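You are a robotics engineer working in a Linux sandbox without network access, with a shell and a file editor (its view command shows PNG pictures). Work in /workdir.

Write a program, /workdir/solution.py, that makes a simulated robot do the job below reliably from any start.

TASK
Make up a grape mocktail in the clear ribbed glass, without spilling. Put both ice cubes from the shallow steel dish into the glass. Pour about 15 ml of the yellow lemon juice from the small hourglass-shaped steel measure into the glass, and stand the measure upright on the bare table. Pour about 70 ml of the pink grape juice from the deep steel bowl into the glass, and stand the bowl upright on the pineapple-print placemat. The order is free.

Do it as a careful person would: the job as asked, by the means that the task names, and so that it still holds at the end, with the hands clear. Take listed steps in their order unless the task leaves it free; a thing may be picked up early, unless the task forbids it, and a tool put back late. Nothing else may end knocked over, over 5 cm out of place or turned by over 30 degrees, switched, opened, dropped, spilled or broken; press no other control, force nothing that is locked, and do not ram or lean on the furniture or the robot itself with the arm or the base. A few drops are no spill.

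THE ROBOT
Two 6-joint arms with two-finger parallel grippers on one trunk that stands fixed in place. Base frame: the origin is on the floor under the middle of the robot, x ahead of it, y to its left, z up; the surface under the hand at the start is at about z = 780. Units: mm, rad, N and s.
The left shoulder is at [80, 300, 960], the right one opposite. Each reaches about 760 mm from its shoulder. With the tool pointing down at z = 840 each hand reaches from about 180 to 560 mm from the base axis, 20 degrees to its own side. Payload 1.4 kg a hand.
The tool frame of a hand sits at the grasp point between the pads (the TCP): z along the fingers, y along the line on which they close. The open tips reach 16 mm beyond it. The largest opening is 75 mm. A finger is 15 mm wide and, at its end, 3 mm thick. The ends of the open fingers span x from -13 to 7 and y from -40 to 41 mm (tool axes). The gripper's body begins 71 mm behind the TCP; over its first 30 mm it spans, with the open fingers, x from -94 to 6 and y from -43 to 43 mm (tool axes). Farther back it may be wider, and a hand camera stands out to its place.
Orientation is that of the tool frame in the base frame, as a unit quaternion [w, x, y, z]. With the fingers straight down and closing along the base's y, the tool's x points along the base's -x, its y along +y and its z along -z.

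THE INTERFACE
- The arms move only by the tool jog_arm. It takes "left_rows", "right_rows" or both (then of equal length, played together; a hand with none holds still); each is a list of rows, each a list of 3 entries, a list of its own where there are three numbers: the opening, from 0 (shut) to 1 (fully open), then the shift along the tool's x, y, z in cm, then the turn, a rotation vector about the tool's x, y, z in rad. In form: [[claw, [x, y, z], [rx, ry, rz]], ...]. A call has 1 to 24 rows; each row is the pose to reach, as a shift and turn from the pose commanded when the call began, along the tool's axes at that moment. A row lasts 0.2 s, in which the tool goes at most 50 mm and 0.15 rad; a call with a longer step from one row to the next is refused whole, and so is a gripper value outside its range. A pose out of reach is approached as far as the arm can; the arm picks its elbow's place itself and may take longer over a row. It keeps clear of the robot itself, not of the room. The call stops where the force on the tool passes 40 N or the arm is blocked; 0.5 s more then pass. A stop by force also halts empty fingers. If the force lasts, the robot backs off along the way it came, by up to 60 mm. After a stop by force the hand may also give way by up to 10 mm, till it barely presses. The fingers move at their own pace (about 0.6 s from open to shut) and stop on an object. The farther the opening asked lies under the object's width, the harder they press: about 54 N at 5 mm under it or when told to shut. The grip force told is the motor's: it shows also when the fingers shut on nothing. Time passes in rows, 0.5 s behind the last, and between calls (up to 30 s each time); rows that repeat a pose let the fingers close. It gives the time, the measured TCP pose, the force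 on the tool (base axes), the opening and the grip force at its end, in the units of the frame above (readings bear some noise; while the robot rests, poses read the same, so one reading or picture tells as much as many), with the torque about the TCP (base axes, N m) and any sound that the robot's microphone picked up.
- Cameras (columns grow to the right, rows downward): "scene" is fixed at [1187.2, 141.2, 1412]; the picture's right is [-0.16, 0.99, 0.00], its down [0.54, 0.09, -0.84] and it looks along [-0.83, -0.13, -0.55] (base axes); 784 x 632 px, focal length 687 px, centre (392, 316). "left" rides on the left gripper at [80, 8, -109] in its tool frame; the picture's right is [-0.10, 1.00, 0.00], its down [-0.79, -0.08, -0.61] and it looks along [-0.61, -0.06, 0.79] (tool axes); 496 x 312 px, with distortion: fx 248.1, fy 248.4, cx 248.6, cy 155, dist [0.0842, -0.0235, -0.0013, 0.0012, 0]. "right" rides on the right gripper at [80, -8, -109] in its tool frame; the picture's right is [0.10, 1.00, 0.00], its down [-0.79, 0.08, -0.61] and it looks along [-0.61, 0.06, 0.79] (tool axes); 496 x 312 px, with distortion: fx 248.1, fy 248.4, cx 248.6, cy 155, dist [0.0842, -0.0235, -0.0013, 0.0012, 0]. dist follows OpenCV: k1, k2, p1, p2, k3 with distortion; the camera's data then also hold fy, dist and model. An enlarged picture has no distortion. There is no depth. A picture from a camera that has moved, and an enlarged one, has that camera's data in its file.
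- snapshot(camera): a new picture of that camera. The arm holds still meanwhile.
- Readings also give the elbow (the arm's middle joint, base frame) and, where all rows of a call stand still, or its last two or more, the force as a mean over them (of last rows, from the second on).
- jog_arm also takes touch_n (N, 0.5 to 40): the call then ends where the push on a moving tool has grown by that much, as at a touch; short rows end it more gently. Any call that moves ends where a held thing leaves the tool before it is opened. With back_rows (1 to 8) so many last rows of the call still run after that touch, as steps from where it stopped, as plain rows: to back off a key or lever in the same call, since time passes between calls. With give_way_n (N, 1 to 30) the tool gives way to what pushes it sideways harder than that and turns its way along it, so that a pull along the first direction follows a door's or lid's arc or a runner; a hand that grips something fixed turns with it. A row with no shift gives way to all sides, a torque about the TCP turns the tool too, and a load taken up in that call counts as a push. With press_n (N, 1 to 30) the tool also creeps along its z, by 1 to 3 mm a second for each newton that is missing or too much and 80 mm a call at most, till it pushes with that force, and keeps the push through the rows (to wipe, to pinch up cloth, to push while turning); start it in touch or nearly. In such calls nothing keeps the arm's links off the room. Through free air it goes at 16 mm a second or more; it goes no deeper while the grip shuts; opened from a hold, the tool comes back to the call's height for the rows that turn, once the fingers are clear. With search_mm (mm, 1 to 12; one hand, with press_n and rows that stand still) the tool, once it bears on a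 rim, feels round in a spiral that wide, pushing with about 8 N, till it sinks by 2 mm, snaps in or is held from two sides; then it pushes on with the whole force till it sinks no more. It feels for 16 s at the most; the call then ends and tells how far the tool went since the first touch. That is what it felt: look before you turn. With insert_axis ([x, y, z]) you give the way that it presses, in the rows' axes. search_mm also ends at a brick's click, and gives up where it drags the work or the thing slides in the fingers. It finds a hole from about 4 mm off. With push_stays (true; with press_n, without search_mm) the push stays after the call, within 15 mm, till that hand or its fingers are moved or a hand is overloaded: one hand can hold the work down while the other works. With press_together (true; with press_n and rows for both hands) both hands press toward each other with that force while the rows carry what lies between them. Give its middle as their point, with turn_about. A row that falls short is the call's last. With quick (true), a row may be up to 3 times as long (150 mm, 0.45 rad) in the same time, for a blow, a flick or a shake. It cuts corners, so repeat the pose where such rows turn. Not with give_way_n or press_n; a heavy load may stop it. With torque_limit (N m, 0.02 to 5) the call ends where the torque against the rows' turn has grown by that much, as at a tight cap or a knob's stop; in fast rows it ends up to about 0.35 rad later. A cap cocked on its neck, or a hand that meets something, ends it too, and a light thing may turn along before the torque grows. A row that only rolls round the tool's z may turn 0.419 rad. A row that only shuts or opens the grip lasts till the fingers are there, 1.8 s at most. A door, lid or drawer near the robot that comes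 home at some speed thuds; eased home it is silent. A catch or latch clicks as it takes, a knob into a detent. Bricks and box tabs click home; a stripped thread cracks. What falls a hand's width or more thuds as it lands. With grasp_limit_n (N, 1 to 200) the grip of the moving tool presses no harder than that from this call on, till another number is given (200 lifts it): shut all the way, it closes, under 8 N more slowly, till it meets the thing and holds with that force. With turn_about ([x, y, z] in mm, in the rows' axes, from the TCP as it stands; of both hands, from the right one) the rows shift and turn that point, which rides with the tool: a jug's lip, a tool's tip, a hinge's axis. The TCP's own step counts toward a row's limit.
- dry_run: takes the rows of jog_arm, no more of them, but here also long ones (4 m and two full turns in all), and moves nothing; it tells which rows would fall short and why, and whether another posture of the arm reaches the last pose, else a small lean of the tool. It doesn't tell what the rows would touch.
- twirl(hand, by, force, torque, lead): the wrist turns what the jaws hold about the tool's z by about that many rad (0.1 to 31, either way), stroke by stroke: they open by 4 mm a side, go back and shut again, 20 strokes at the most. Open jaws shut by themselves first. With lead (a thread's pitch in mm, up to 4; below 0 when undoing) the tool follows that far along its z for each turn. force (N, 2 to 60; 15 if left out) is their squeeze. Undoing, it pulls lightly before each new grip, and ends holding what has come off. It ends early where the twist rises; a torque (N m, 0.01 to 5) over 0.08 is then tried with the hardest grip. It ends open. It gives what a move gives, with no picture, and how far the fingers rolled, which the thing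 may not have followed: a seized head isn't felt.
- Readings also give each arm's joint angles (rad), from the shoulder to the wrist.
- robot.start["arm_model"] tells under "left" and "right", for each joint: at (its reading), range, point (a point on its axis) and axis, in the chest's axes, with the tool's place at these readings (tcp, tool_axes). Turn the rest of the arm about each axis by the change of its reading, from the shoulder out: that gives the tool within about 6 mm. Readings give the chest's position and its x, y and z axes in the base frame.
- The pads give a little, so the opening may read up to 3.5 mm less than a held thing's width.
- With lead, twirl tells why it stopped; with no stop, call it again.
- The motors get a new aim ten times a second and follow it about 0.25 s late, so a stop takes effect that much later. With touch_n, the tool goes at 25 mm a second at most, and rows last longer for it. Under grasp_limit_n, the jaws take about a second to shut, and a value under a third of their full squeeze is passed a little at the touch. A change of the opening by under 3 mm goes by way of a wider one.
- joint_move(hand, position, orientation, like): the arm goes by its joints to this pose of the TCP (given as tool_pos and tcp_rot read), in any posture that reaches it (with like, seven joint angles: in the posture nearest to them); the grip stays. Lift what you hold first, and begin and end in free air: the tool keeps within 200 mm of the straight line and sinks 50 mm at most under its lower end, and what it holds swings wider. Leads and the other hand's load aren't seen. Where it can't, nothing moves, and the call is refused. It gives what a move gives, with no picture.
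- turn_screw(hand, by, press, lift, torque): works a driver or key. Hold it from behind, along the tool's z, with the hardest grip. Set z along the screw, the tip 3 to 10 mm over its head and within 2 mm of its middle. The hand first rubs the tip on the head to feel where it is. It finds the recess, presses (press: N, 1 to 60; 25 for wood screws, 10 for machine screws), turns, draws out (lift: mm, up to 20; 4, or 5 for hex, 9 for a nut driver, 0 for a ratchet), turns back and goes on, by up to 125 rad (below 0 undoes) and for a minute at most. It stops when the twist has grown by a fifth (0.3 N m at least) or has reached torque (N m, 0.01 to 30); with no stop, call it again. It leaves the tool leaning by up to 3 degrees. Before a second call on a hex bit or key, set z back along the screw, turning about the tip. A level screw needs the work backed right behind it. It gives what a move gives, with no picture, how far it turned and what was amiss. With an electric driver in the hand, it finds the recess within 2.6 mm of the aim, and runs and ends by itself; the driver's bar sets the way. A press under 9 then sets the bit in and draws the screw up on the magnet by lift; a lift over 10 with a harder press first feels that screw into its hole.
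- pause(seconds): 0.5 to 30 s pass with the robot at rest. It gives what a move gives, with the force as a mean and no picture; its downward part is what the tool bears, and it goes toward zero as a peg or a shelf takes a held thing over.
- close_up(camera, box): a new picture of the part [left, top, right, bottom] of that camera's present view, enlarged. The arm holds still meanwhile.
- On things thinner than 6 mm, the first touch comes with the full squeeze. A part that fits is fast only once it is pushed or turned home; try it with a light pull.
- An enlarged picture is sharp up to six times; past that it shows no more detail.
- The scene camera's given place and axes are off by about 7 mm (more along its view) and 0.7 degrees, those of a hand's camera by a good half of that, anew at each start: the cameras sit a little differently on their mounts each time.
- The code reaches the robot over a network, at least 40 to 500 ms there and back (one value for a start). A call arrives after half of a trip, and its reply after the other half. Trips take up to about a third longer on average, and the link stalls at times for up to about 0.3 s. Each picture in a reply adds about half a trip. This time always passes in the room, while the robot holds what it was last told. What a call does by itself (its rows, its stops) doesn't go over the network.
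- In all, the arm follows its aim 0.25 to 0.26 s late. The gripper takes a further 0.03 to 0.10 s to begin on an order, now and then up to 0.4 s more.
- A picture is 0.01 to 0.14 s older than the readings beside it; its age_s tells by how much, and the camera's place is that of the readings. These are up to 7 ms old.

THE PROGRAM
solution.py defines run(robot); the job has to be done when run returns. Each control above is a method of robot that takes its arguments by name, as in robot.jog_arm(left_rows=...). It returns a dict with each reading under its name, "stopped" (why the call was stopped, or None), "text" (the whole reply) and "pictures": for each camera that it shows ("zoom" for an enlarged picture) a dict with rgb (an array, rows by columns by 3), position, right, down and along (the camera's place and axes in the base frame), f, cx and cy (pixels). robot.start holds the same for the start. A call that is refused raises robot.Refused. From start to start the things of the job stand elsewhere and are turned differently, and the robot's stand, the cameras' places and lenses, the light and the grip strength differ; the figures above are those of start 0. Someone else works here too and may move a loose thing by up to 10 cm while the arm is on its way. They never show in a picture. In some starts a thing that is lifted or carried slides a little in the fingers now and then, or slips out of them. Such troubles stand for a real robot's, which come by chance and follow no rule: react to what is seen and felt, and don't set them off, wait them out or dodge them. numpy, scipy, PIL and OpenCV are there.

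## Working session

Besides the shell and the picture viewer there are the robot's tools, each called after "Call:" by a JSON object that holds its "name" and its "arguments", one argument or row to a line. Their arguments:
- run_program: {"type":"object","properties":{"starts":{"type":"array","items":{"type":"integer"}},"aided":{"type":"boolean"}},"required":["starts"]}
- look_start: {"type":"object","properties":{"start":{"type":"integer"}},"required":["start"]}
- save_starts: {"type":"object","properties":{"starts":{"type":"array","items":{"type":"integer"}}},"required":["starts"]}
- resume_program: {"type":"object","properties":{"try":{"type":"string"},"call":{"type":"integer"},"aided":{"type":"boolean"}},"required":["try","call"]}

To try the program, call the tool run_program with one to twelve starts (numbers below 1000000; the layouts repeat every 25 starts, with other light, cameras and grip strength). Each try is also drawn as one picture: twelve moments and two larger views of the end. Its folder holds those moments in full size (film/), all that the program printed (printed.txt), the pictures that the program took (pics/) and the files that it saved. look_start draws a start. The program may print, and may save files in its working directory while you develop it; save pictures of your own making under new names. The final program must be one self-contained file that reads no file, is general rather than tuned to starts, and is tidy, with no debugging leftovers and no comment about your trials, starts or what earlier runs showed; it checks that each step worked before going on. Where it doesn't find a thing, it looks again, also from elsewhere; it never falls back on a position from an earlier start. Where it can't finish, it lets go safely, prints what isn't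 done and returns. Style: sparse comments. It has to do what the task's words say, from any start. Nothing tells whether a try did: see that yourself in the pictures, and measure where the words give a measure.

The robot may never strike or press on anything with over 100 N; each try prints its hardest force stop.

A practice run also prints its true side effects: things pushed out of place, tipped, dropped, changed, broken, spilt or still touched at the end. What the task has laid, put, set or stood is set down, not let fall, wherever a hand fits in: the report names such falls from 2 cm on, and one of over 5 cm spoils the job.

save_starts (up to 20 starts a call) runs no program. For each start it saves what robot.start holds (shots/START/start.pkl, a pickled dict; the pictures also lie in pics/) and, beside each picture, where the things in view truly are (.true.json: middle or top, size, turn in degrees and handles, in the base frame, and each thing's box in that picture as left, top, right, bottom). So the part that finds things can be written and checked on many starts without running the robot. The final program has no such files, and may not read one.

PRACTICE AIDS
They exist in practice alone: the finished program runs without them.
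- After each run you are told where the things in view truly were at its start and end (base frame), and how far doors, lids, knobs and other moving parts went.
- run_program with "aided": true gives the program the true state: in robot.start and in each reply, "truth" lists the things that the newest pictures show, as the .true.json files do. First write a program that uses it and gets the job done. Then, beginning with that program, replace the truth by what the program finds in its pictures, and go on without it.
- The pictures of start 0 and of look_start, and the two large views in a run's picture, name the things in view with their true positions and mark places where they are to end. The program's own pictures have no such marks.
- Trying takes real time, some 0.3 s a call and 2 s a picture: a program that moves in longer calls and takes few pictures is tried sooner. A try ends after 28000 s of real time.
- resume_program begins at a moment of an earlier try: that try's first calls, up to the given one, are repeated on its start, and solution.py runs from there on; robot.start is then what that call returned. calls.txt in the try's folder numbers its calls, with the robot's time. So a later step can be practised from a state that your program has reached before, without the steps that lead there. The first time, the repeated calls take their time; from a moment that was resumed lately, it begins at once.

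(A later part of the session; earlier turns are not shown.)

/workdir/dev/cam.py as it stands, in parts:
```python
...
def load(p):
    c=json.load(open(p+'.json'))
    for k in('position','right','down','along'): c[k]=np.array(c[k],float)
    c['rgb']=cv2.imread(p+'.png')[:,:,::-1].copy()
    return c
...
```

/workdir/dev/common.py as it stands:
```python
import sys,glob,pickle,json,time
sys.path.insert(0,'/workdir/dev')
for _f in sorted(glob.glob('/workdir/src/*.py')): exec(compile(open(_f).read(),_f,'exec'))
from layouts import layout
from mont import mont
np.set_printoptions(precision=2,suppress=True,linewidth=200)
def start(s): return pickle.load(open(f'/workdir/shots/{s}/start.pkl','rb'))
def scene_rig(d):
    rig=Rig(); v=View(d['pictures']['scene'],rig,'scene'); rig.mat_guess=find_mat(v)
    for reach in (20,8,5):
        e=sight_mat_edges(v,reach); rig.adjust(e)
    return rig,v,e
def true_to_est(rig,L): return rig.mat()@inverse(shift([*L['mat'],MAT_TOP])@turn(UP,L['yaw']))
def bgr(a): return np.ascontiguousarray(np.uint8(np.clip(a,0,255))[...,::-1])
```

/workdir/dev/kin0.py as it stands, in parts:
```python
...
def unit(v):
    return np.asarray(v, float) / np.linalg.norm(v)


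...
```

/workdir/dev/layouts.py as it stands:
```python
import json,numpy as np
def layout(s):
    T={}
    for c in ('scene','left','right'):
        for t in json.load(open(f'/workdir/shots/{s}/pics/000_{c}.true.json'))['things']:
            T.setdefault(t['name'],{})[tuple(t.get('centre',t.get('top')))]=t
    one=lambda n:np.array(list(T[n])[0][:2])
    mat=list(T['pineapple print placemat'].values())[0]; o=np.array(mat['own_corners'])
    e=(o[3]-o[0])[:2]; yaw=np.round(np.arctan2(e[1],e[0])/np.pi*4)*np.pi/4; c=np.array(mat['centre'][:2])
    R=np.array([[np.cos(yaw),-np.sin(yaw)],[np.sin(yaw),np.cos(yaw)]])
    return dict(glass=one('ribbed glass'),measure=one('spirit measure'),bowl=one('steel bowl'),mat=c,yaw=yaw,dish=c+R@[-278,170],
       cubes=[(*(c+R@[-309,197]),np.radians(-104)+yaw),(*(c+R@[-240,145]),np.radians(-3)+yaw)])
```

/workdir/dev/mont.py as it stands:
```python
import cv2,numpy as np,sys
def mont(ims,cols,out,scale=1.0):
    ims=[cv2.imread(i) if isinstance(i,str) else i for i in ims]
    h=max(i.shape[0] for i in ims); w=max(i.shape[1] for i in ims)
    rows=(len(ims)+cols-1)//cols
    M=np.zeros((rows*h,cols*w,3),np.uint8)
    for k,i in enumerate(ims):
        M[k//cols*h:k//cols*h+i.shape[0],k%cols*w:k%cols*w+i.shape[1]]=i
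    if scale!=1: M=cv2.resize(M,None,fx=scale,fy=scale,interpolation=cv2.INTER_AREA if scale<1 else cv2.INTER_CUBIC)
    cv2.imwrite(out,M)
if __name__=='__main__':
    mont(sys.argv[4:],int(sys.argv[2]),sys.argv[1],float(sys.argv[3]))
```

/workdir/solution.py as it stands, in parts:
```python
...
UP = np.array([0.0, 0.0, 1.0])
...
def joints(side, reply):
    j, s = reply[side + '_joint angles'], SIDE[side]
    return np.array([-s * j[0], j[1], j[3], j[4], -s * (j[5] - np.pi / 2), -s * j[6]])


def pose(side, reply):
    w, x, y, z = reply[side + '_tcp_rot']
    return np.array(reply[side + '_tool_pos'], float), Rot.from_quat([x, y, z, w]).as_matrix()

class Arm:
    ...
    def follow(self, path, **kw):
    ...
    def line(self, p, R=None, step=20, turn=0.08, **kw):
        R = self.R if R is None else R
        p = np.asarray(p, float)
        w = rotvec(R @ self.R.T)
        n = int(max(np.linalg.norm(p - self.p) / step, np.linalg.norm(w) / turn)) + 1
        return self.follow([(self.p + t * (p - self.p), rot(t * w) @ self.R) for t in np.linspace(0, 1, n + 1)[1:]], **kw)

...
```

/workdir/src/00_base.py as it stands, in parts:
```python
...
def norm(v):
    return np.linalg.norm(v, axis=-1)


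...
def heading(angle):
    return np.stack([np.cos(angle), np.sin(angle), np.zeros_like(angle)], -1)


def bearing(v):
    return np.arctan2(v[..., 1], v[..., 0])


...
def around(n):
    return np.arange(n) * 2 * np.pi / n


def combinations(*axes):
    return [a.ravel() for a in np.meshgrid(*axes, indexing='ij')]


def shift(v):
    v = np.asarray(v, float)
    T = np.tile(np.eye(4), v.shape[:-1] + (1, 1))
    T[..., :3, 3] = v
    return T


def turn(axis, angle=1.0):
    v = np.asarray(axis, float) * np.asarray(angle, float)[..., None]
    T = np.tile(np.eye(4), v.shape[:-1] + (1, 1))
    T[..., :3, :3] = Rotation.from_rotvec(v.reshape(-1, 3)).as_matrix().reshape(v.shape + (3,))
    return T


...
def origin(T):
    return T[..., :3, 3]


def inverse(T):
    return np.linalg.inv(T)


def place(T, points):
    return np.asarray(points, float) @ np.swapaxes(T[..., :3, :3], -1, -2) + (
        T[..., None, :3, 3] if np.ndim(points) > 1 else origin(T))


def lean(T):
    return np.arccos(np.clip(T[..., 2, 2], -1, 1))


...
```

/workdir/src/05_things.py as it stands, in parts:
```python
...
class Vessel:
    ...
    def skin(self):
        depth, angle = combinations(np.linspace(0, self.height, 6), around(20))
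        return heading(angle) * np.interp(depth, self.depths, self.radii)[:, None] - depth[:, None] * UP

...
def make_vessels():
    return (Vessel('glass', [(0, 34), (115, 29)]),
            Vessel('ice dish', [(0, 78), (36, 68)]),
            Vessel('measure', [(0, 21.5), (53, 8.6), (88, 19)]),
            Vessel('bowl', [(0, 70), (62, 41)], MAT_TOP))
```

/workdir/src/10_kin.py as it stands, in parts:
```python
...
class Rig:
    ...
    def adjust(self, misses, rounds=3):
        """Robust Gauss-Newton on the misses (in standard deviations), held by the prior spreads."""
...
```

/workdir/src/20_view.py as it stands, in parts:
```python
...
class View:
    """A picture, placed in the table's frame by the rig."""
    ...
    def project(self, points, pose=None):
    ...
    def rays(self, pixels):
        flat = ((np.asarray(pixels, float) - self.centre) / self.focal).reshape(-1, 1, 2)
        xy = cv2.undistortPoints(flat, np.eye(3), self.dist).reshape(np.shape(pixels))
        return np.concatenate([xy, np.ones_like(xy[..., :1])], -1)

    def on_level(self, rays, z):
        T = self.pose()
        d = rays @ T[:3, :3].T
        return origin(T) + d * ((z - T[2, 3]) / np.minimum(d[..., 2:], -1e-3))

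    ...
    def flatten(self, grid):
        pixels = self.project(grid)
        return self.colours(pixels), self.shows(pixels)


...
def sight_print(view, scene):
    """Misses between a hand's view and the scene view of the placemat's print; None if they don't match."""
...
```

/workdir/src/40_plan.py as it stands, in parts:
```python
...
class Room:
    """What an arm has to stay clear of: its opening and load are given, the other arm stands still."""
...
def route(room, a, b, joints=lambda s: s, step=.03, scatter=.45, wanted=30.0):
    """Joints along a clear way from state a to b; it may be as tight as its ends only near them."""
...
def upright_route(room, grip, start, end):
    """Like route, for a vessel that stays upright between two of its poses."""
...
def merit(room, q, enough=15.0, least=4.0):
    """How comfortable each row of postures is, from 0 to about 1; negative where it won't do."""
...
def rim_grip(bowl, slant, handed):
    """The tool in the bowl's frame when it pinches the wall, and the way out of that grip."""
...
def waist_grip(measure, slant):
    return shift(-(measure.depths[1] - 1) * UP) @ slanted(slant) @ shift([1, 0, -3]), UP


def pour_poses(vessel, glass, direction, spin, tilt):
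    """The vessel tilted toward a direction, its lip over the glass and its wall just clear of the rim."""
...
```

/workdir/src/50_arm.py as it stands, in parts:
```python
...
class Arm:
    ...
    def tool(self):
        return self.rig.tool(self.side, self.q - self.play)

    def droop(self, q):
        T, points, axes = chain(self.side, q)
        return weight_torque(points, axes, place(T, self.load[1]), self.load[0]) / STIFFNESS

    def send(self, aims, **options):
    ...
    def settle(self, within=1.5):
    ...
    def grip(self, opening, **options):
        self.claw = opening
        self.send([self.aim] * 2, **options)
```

```bash
cd /workdir; cat > dev/rig0.py <<'E'
from common import *
D=pickle.load(open('runs/004_start0/calib.pkl','rb'))['data']
def mk(d,rig): return View(d['pic'],rig,d['side'],d['read'],PLAY*np.sign(d['q']-d['prev']))
rig,v,e=scene_rig(start(0)); S=[e]
A=shift([648,0,781.])
S.append(lambda:np.r_[origin(inverse(A)@rig.mat())[:2]*3,bearing(rig.mat()[:3,0])*600])
for k in (0,12,19,36,51,62):
    S.append(sight_print(mk(D[k],rig),v)); rig.adjust(lambda:np.concatenate([f() for f in S]),2)
for k in range(13,72,2):
    m=sight_print(mk(D[k],rig),v)
    if m: S.append(m)
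rig.adjust(lambda:np.concatenate([f() for f in S]),6)
print(rig.mat())
open('exp/rig0.py','w').write(f'def rig0():\n    rig=Rig(); rig.x=np.array({rig.x.round(4).tolist()}); rig.mat_guess=np.array({rig.mat_guess.tolist()}); return rig\n')
E
python3 dev/rig0.py
cat > exp/lab.py <<'E'
import pickle
np.set_printoptions(precision=3,suppress=True,linewidth=200)
class Lab:
    def __init__(s,robot):
        s.robot=robot; s.rig=rig0(); s.arms={k:Arm(robot,s.rig,k) for k in SIDES}
        s.V=s.glass,s.dish,s.measure,s.bowl=make_vessels()
        for v,p in zip(s.V,((426,-60),(370,170),(368,-212),(728,-50))): v.at=np.r_[p,v.top]
        s.scene=View(robot.snapshot(camera='scene')['pictures']['scene'],s.rig,'scene'); s.log=[]
    def zoom(s,p,r,tag=None):
        u=s.scene.project(p); h=max(r*s.scene.focal[0]/norm(p-origin(s.scene.pose())),53); w=h*784/632
        rep=s.robot.close_up(camera='scene',box=[int(max(u[0]-w,0)),int(max(u[1]-h,0)),int(u[0]+w),int(u[1]+h)])
        s.keep(rep,'zoom','scene',tag)
    def snap(s,side,tag=None):
        s.keep(s.robot.snapshot(camera=side),side,side,tag)
    def keep(s,rep,key,cam,tag):
        s.log.append(dict(tag=tag,cam=cam,pic=rep['pictures'][key],q={k:(a.q,a.play) for k,a in s.arms.items()},truth=rep.get('truth')))
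        print('  ',tag,[(t['name'],t['centre'],t['yaw'],t['tilt'],t['foot_top_z'])+tuple((k,t[k]) for k in t if k not in('name','centre','yaw','tilt','foot_top_z','size')) for t in rep['truth'] if t['name'] in s.watch])
        pickle.dump(s.log,open('log.pkl','wb'))
    def choose(s,side,v,G,way,op,shut,spins,top):
        others=[o for o in s.V if o is not v]
        A=around(72); P=shift(v.at)@turn(UP,A[:,None])@shift(np.array([0*way,45*way,90*way]))@G
        m=merit(Room(s.rig,side,others,None,op),s.rig.joints(side,P)); k=m.argmax(); q0=s.rig.joints(side,P[k,0])
        g,d=combinations(around(24),spins)
        Q=s.rig.joints(side,pour_poses(v,s.glass,g[:,None],d[:,None],np.radians([0,14,35,60,top])[None])@G)
        m2=merit(Room(s.rig,side,others,None,shut,place(inverse(G),v.skin())),Q,7)-.15*np.nan_to_num(abs(Q[:,0]-q0).max(1))
        j=m2.argmax(); print('plan',m[k],m2[j],A[k]/DEG,g[j]/DEG,d[j]/DEG,q0,Q[j,0],Q[j,-1])
        return A[k],g[j],d[j]
    def pour(s,side,v,G,way,op,shut,spins,tilts,mass,lift=90,rate=.07):
        a=s.arms[side]; rig=s.rig; others=[o for o in s.V if o is not v]
        A,g,d=s.choose(side,v,G,way,op,shut,spins,max(tilts))
        V0=shift(v.at)@turn(UP,A); a.claw=op
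        a.follow(route(Room(rig,side,s.V),a.goal,rig.joints(side,V0@shift(lift*way)@G))); a.settle()
        a.line(V0@G); a.settle(); print('miss',origin(a.tool())-origin(V0@G))
        s.zoom(v.at-30*UP,v.radius+50,'pre'); a.grip(0); print('opening',a.opening); s.zoom(v.at-30*UP,v.radius+50,'shut')
        a.load=(mass,place(inverse(G),[0,0,-40]))
        a.line(shift(60*UP)@V0@G); print('lift err',a.q-a.goal,'droop',a.droop(a.goal),a.opening); s.zoom(v.at+30*UP,v.radius+50,'lifted'); s.snap(side,'lifted')
        room=Room(rig,side,others,None,shut,place(inverse(G),v.skin()))
        way_in=upright_route(room,G,shift(60*UP)@V0,pour_poses(v,s.glass,g,d,np.array(0.)))
        a.follow(way_in,CARRY); t0=0
        for i,t in enumerate(tilts):
            a.follow(rig.joints(side,pour_poses(v,s.glass,g,d,np.linspace(t0,t,20)*DEG)@G),(60,.2 if i==0 else rate)); t0=t
            if i==0: a.settle()
            a.send([a.aim]*5)
            Vn=a.tool()@inverse(G); print('tilt',t,round(lean(Vn)/DEG,1),origin(Vn)-origin(pour_poses(v,s.glass,g,d,np.array(t*DEG))),a.opening)
            s.zoom(s.glass.at-(30 if v is s.measure else 0)*UP,85 if v is s.measure else 125,(v.name,t))
            if i%3==0: s.snap(side,(v.name,t))
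        a.follow(rig.joints(side,pour_poses(v,s.glass,g,d,np.linspace(t0,0,20)*DEG)@G),CARRY)
        a.follow(way_in[::-1],CARRY); a.line(V0@G); a.settle(); a.load=(0,np.zeros(3)); a.grip(op); a.line(V0@shift(lift*way)@G)
        s.zoom(s.glass.at-60*UP,60,'after')
E
cat > exp/e1.py <<'E'
def run(robot):
    s=Lab(robot)
    for a in s.arms.values(): a.line(shift(80*UP)@a.tool(),FREE)
    s.watch=['spirit measure']
    s.pour('right',s.measure,*waist_grip(s.measure,-40*DEG),64,20,around(24),[14,22,30,38,46,54,62,72,84,100],.07)
    s.watch=['steel bowl']
    s.pour('right',s.bowl,*rim_grip(s.bowl,55*DEG,1),30,5,np.radians(np.arange(75,286,15)),[25,34,39,44,48,52,56,60,65,75],.2,50,.05)
E
cat src/*.py exp/rig0.py exp/lab.py exp/e1.py > solution.py
```

```text
[[  1.     0.     0.   647.96]
 [ -0.     1.     0.    -0.01]
 [  0.     0.     1.   781.  ]
 [  0.     0.     0.     1.  ]]
```

Call:
{"name": "run_program", "arguments": {
  "starts": [0],
  "aided": true
}}

```text
start 0: the program crashed; ended at 101 s after 65 calls; force stops 0; side effects: spilled 4 ml or g; something was spilt; picture: runs/006_start0/film.png
truly, at the start (base frame, mm): ice cube middle [339.0, 197.0, 792.0], turned -104.0 degrees; ribbed glass middle [426.0, -60.0, 838.0], turned -100.0 degrees; ice cube middle [408.0, 145.0, 792.0], turned -3.0 degrees; spirit measure middle [368.0, -212.0, 824.0], turned -96.0 degrees; dark wooden table top [670.0, 0.0, 780.0], turned -90.0 degrees; steel bowl middle [728.0, -50.0, 812.0], turned 82.0 degrees; pineapple print placemat middle [648.0, 0.0, 781.0], its own corners [[468.0, 260.0, 781.0], [468.0, -260.0, 781.0], [828.0, -260.0, 781.0], [828.0, 260.0, 781.0]], 100% lying open; ice dish middle [370.0, 170.0, 798.0], turned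 -90.0 degrees; black grape middle [524.0, 340.0, 791.0], turned -83.0 degrees; black grape middle [515.0, 364.0, 790.0], turned -174.0 degrees; black grape middle [510.0, 391.0, 791.0], turned 67.0 degrees; black grape middle [556.0, 336.0, 791.0], turned 39.0 degrees; black grape middle [557.0, 369.0, 791.0], turned 119.0 degrees; grape dish middle [560.0, 375.0, 798.0], turned -90.0 degrees; black grape middle [586.0, 353.0, 790.0], turned -62.0 degrees; black grape middle [594.0, 331.0, 791.0], turned -145.0 degrees
truly, at the end (base frame, mm): ice cube middle [339.0, 197.0, 792.0], turned -104.0 degrees; ribbed glass middle [426.0, -60.0, 838.0], turned -100.0 degrees; ice cube middle [408.0, 145.0, 792.0], turned -3.0 degrees; steel bowl middle [728.0, -50.0, 812.0], turned 82.0 degrees; pineapple print placemat middle [648.0, 0.0, 781.0], its own corners [[468.0, 260.0, 781.0], [468.0, -260.0, 781.0], [828.0, -260.0, 781.0], [828.0, 260.0, 781.0]], 100% lying open; bar spoon middle [865.0, -160.0, 784.0], turned -90.0 degrees; ice dish middle [370.0, 170.0, 798.0], turned -90.0 degrees; black grape middle [524.0, 340.0, 791.0], turned -83.0 degrees; black grape middle [515.0, 364.0, 790.0], turned -174.0 degrees; black grape middle [510.0, 391.0, 791.0], turned 67.0 degrees; black grape middle [556.0, 336.0, 791.0], turned 39.0 degrees; black grape middle [557.0, 369.0, 791.0], turned 119.0 degrees; grape dish middle [560.0, 375.0, 798.0], turned -90.0 degrees; black grape middle [586.0, 353.0, 790.0], turned -62.0 degrees; black grape middle [594.0, 331.0, 791.0], turned -145.0 degrees; wooden muddler middle [802.0, -378.0, 796.0], turned -86.0 degrees
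ure', [464.0, -99.0, 905.0], -84.0, 38, [852.0, 958.0])]
tilt 46 45.8 [-0.603 -0.085 -0.763] 22.8
   ('measure', 46) [('spirit measure', [466.0, -101.0, 905.0], -88.0, 46, [853.0, 957.0])]
tilt 54 54.1 [-0.713  1.009  0.049] 22.8
   ('measure', 54) [('spirit measure', [467.0, -101.0, 908.0], -92.0, 54, [858.0, 958.0])]
tilt 62 61.8 [-0.839  0.189  0.002] 22.8
   ('measure', 62) [('spirit measure', [467.0, -102.0, 911.0], -99.0, 62, [864.0, 957.0])]
   ('measure', 62) [('spirit measure', [467.0, -102.0, 911.0], -99.0, 62, [864.0, 957.0])]
tilt 72 71.8 [-0.282  0.182  1.117] 22.8
   ('measure', 72) [('spirit measure', [468.0, -103.0, 917.0], -110.0, 72, [876.0, 959.0])]
tilt 84 83.8 [0.265 0.569 0.581] 22.6
   ('measure', 84) [('spirit measure', [467.0, -100.0, 928.0], -127.0, 84, [894.0, 962.0])]
tilt 100 99.9 [-0.28   0.085  2.825] 22.6
   ('measure', 100) [('spirit measure', [462.0, -97.0, 943.0], -151.0, 100, [906.0, 980.0])]
   ('measure', 100) [('spirit measure', [462.0, -97.0, 943.0], -151.0, 100, [906.0, 980.0])]
   after [('spirit measure', [367.0, -212.0, 824.0], -98.0, 0, [780.0, 868.0])]
plan 1.1508491672606005 0.9452571628925512 244.99999999999997 119.99999999999999 165.0 [0.323 1.103 1.036 0.028 0.365 0.761] [-0.027  0.234  2.109 -0.144 -0.521  0.174] [ 0.758 -0.009  2.272 -0.454  0.716 -0.69 ]
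miss [ 0.003  0.12  -0.653]
Traceback (most recent call last):
  File "solution.py", line 774, in run
    s.pour('right',s.bowl,*rim_grip(s.bowl,55*DEG,1),30,5,np.radians(np.arange(75,286,15)),[25,34,39,44,48,52,56,60,65,75],.2,50,.05)
    ~~~~~~^^^^^^^^^^^^^^^^^^^^^^^^^^^^^^^^^^^^^^^^^^^^^^^^^^^^^^^^^^^^^^^^^^^^^^^^^^^^^^^^^^^^^^^^^^^^^^^^^^^^^^^^^^^^^^^^^^^^^^^^^^^
  File "solution.py", line 752, in pour
    s.zoom(v.at-30*UP,v.radius+50,'pre'); a.grip(0); print('opening',a.opening); s.zoom(v.at-30*UP,v.radius+50,'shut')
    ~~~~~~^^^^^^^^^^^^^^^^^^^^^^^^^^^^^^
  File "solution.py", line 729, in zoom
    rep=s.robot.close_up(camera='scene',box=[int(max(u[0]-w,0)),int(max(u[1]-h,0)),int(u[0]+w),int(u[1]+h)])
Refused: 638 is not a number from 0 to 632
```

```bash
cd /workdir; head -12 runs/006_start0/printed.txt | cut -c1-220; python3 dev/mont.py view/a.png 4 0.55 $(ls runs/006_start0/pics/*zoom.png | sed -n '2p;4,14p')
```

```text
plan 1.121921791876016 0.7562714038665227 265.0 135.0 150.0 [-0.19   0.517  2.189  0.526 -0.728  1.411] [ 0.11   0.852  1.181  1.237 -0.729  1.347] [0.7   0.248 2.039 0.12  0.932 1.274]
miss [-1.171  0.123  0.842]
   pre [('spirit measure', [368.0, -212.0, 824.0], -96.0, 0, [780.0, 868.0])]
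opening 22.8
   shut [('spirit measure', [368.0, -212.0, 825.0], -97.0, 0, [780.0, 869.0])]
lift err [-0.003 -0.003 -0.     0.009 -0.003 -0.003] droop [ 0.     0.002  0.002 -0.002  0.01  -0.   ] 22.8
   lifted [('spirit measure', [367.0, -212.0, 884.0], -97.0, 0, [840.0, 929.0])]
   lifted [('spirit measure', [367.0, -212.0, 884.0], -97.0, 0, [840.0, 929.0])]
tilt 14 13.5 [-0.244 -0.802 -0.743] 22.8
   ('measure', 14) [('spirit measure', [459.0, -94.0, 913.0], -78.0, 14, [863.0, 963.0])]
   ('measure', 14) [('spirit measure', [459.0, -94.0, 913.0], -78.0, 14, [863.0, 963.0])]
tilt 22 21.5 [-0.95  -1.137 -1.174] 22.8
```

View /workdir/view/a.png

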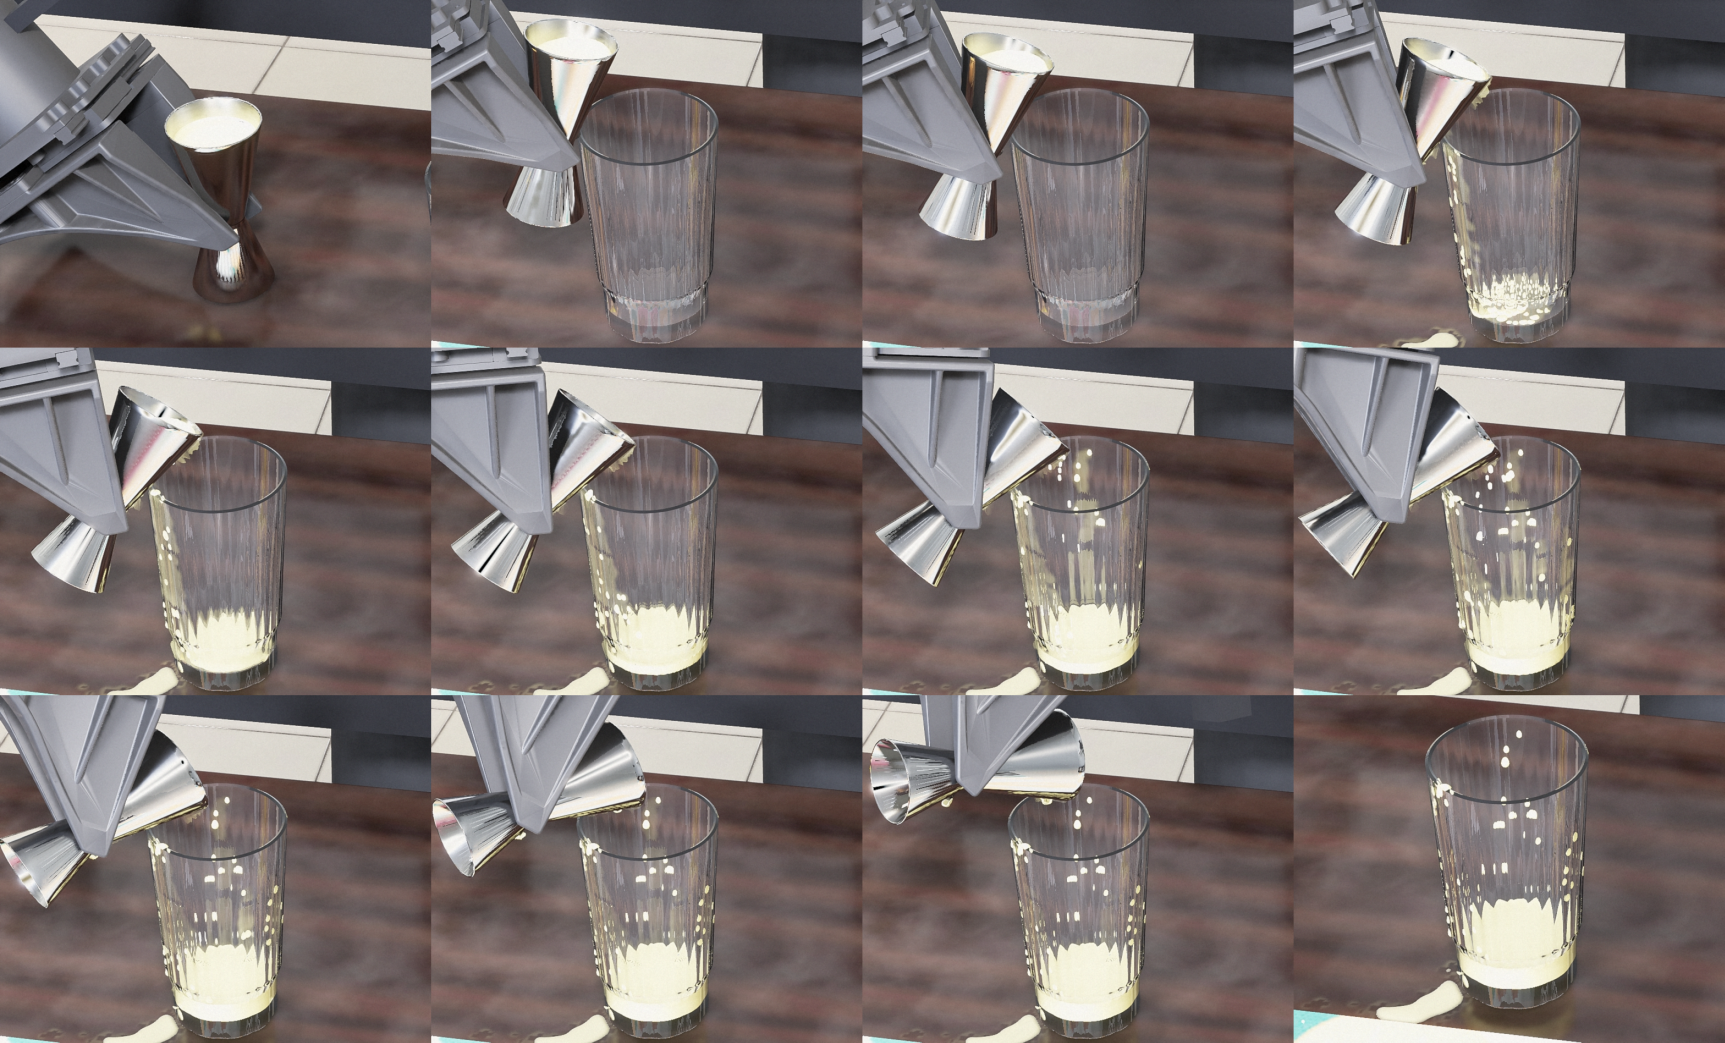

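```bash
cd /workdir; cat > dev/t5.py <<'E'
from common import *
L=pickle.load(open('runs/006_start0/log.pkl','rb'))
S=[l for l in L if l['cam']=='scene']; H=[l for l in L if l['cam']!='scene']
print([l['tag'] for l in S])
ims=[bgr(S[i]['pic']['rgb'])[:,60:556] for i in (5,6,8)]+[bgr(h['pic']['rgb']) for h in H[1:4]]
M=np.vstack([np.hstack(ims[:3]),np.hstack(ims[3:])]); cv2.imwrite('view/a.png',M)
E
python3 dev/t5.py; cat runs/006_start0/calls.txt | tr '\n' ';' | cut -c1-1500; ls runs/006_start0/film
```

```text
['pre', 'shut', 'lifted', ('measure', 14), ('measure', 22), ('measure', 30), ('measure', 38), ('measure', 46), ('measure', 54), ('measure', 62), ('measure', 72), ('measure', 84), ('measure', 100), 'after']
1 0.1 s snapshot;2 1.5 s jog_arm;3 2.9 s jog_arm;4 6.9 s jog_arm;5 9.9 s jog_arm;6 10.7 s jog_arm;7 10.7 s close_up;8 12.2 s jog_arm;9 12.2 s close_up;10 14.7 s jog_arm;11 14.7 s close_up;12 14.8 s snapshot;13 17.7 s jog_arm;14 20.2 s jog_arm;15 21.8 s jog_arm;16 21.9 s close_up;17 22.0 s snapshot;18 25.4 s jog_arm;19 27.0 s jog_arm;20 27.3 s close_up;21 30.8 s jog_arm;22 32.3 s jog_arm;23 32.4 s close_up;24 35.8 s jog_arm;25 37.4 s jog_arm;26 37.5 s close_up;27 37.6 s snapshot;28 41.0 s jog_arm;29 42.7 s jog_arm;30 42.8 s close_up;31 46.2 s jog_arm;32 47.8 s jog_arm;33 47.9 s close_up;34 51.3 s jog_arm;35 52.9 s jog_arm;36 53.0 s close_up;37 53.1 s snapshot;38 56.9 s jog_arm;39 58.5 s jog_arm;40 58.5 s close_up;41 62.8 s jog_arm;42 64.4 s jog_arm;43 64.5 s close_up;44 67.9 s jog_arm;45 71.3 s jog_arm;46 72.9 s jog_arm;47 73.0 s close_up;48 73.1 s snapshot;49 76.5 s jog_arm;50 79.9 s jog_arm;51 82.7 s jog_arm;52 85.1 s jog_arm;53 85.8 s jog_arm;54 86.6 s jog_arm;55 87.4 s jog_arm;56 88.2 s jog_arm;57 89.4 s jog_arm;58 92.4 s jog_arm;59 92.5 s close_up;60 96.6 s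 jog_arm;61 97.3 s jog_arm;62 98.1 s jog_arm;63 100.3 s jog_arm;64 101.1 s jog_arm;
00_0s.png
01_7s.png
02_12s.png
03_25s.png
04_36s.png
05_46s.png
06_51s.png
07_63s.png
08_73s.png
09_85s.png
10_92s.png
11_101s.png
```

View /workdir/view/a.png

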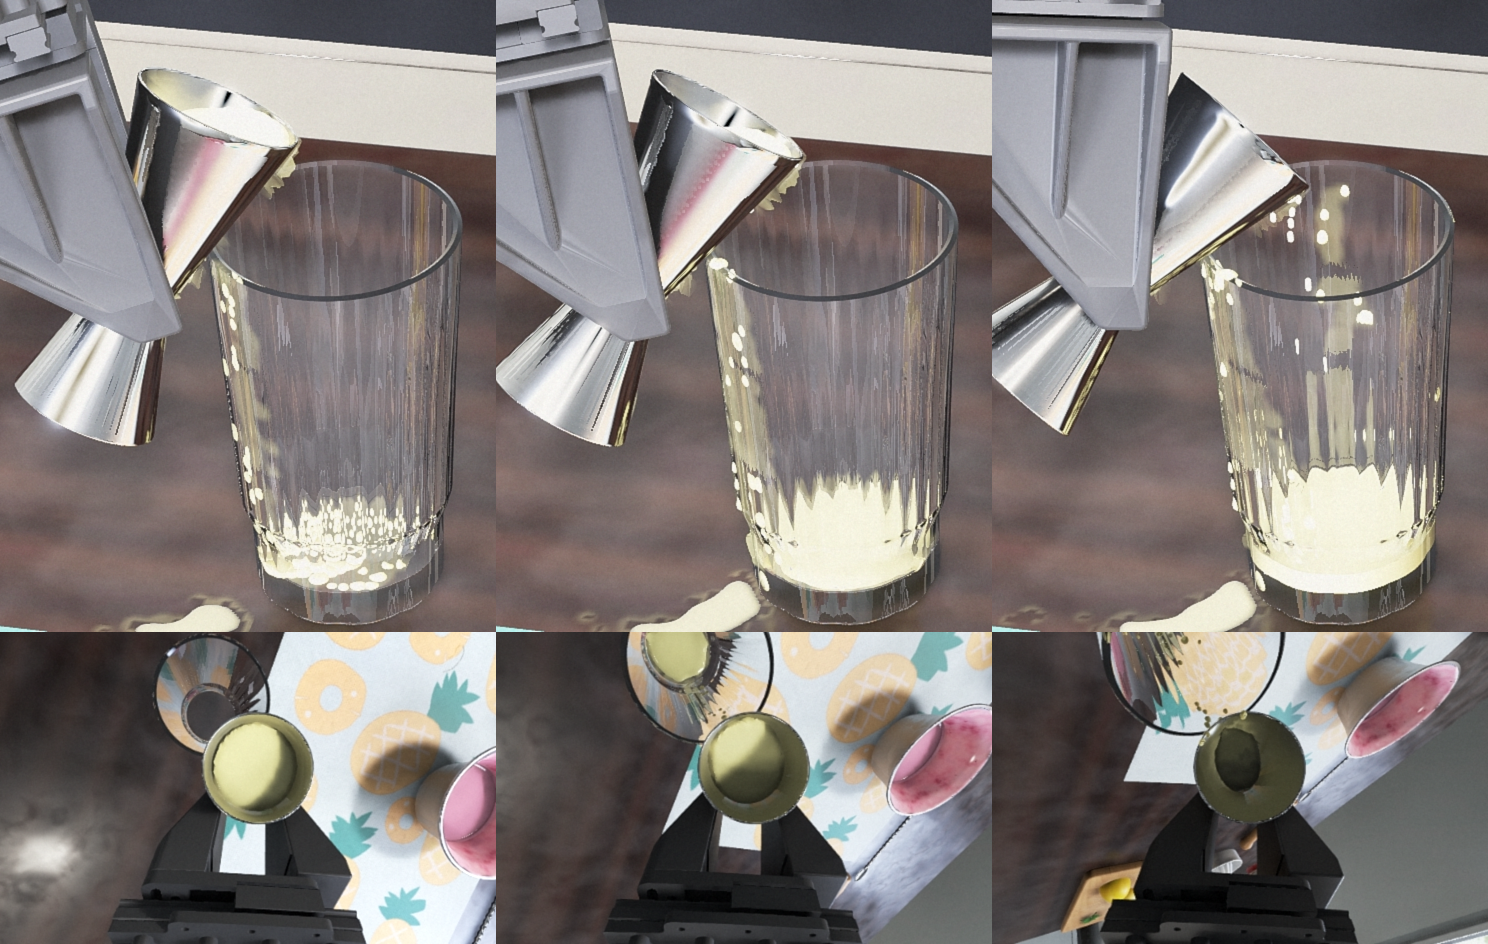

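```bash
cd /workdir; cat >> dev/common.py <<'E'
exec(open('/workdir/exp/rig0.py').read())
def loadpic(p):
    c=json.load(open(p+'.json')); c['rgb']=cv2.imread(p+'.png')[:,:,::-1].copy(); return c
def side_view(v,c,half,S,z0,z1):
    """picture resampled on the vertical plane through c that faces the camera"""
    d=unit((origin(v.pose())-c)*[1,1,0]); u=np.cross(UP,d)
    a,z=np.meshgrid(np.arange(-half,half,1/S),np.arange(z1,z0,-1/S))
    return v.flatten(c*[1,1,0]+a[...,None]*u+z[...,None]*UP)[0]
def draw(im,v,P,col=(0,0,255),S=1,o=(0,0)):
    for u in (v.project(P)+.5-o)*S-.5: cv2.circle(im,tuple(np.int32(np.round(u*16))),10,col,-1,cv2.LINE_AA,4)
E
cat > dev/t6.py <<'E'
from common import *
rig=rig0()
v=View(loadpic('runs/003_start0/pics/002_zoom'),rig,'scene')
def ring(c,z,r): return np.r_[c,z]+r*heading(around(50))
def level(v,pts,cen):
    R=v.rays(np.array(pts,float))
    best=min(np.arange(760,900,.1),key=lambda z:np.std(norm(v.on_level(R,z)[:,:2]-cen)))
    d=norm(v.on_level(R,best)[:,:2]-cen); return round(best,1),d.mean().round(2),d.std().round(2)
def fit(v,pts,z):
    P=v.on_level(v.rays(np.array(pts,float)),z)[:,:2]; s=least_squares(lambda x:norm(P-x[:2])-x[2],np.r_[P.mean(0),20]); return s.x,s.fun.std().round(2)
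print(fit(v,[(256,184),(350,125),(437,165),(335,226),(290,139),(400,131),(410,204),(280,215)],868))
o=(230,110);S=3
im=cv2.resize(bgr(v.rgb)[110:310,230:470],None,fx=S,fy=S,interpolation=cv2.INTER_CUBIC)
c=np.array([367.7,-212]); draw(im,v,ring(c,868,22.5),(0,0,255),S,o); draw(im,v,ring(c,859,19),(255,0,0),S,o)
L=pickle.load(open('runs/006_start0/log.pkl','rb')); v2=View(L[-1]['pic'],rig,'scene')
o=(300,380); im2=cv2.resize(bgr(v2.rgb)[380:580,300:540],None,fx=S,fy=S,interpolation=cv2.INTER_CUBIC)
c=np.array([426,-60]); 
for z,r,col in ((780,27.5,(0,0,255)),(793,26,(255,0,0)),(803,26.5,(0,160,0))): draw(im2,v2,ring(c,z,r),col,S,o)
mont([im,im2],2,'view/a.png')
E
python3 dev/t6.py
```

```text
(array([ 369.61, -211.23,   22.77]), np.float64(0.62))
```

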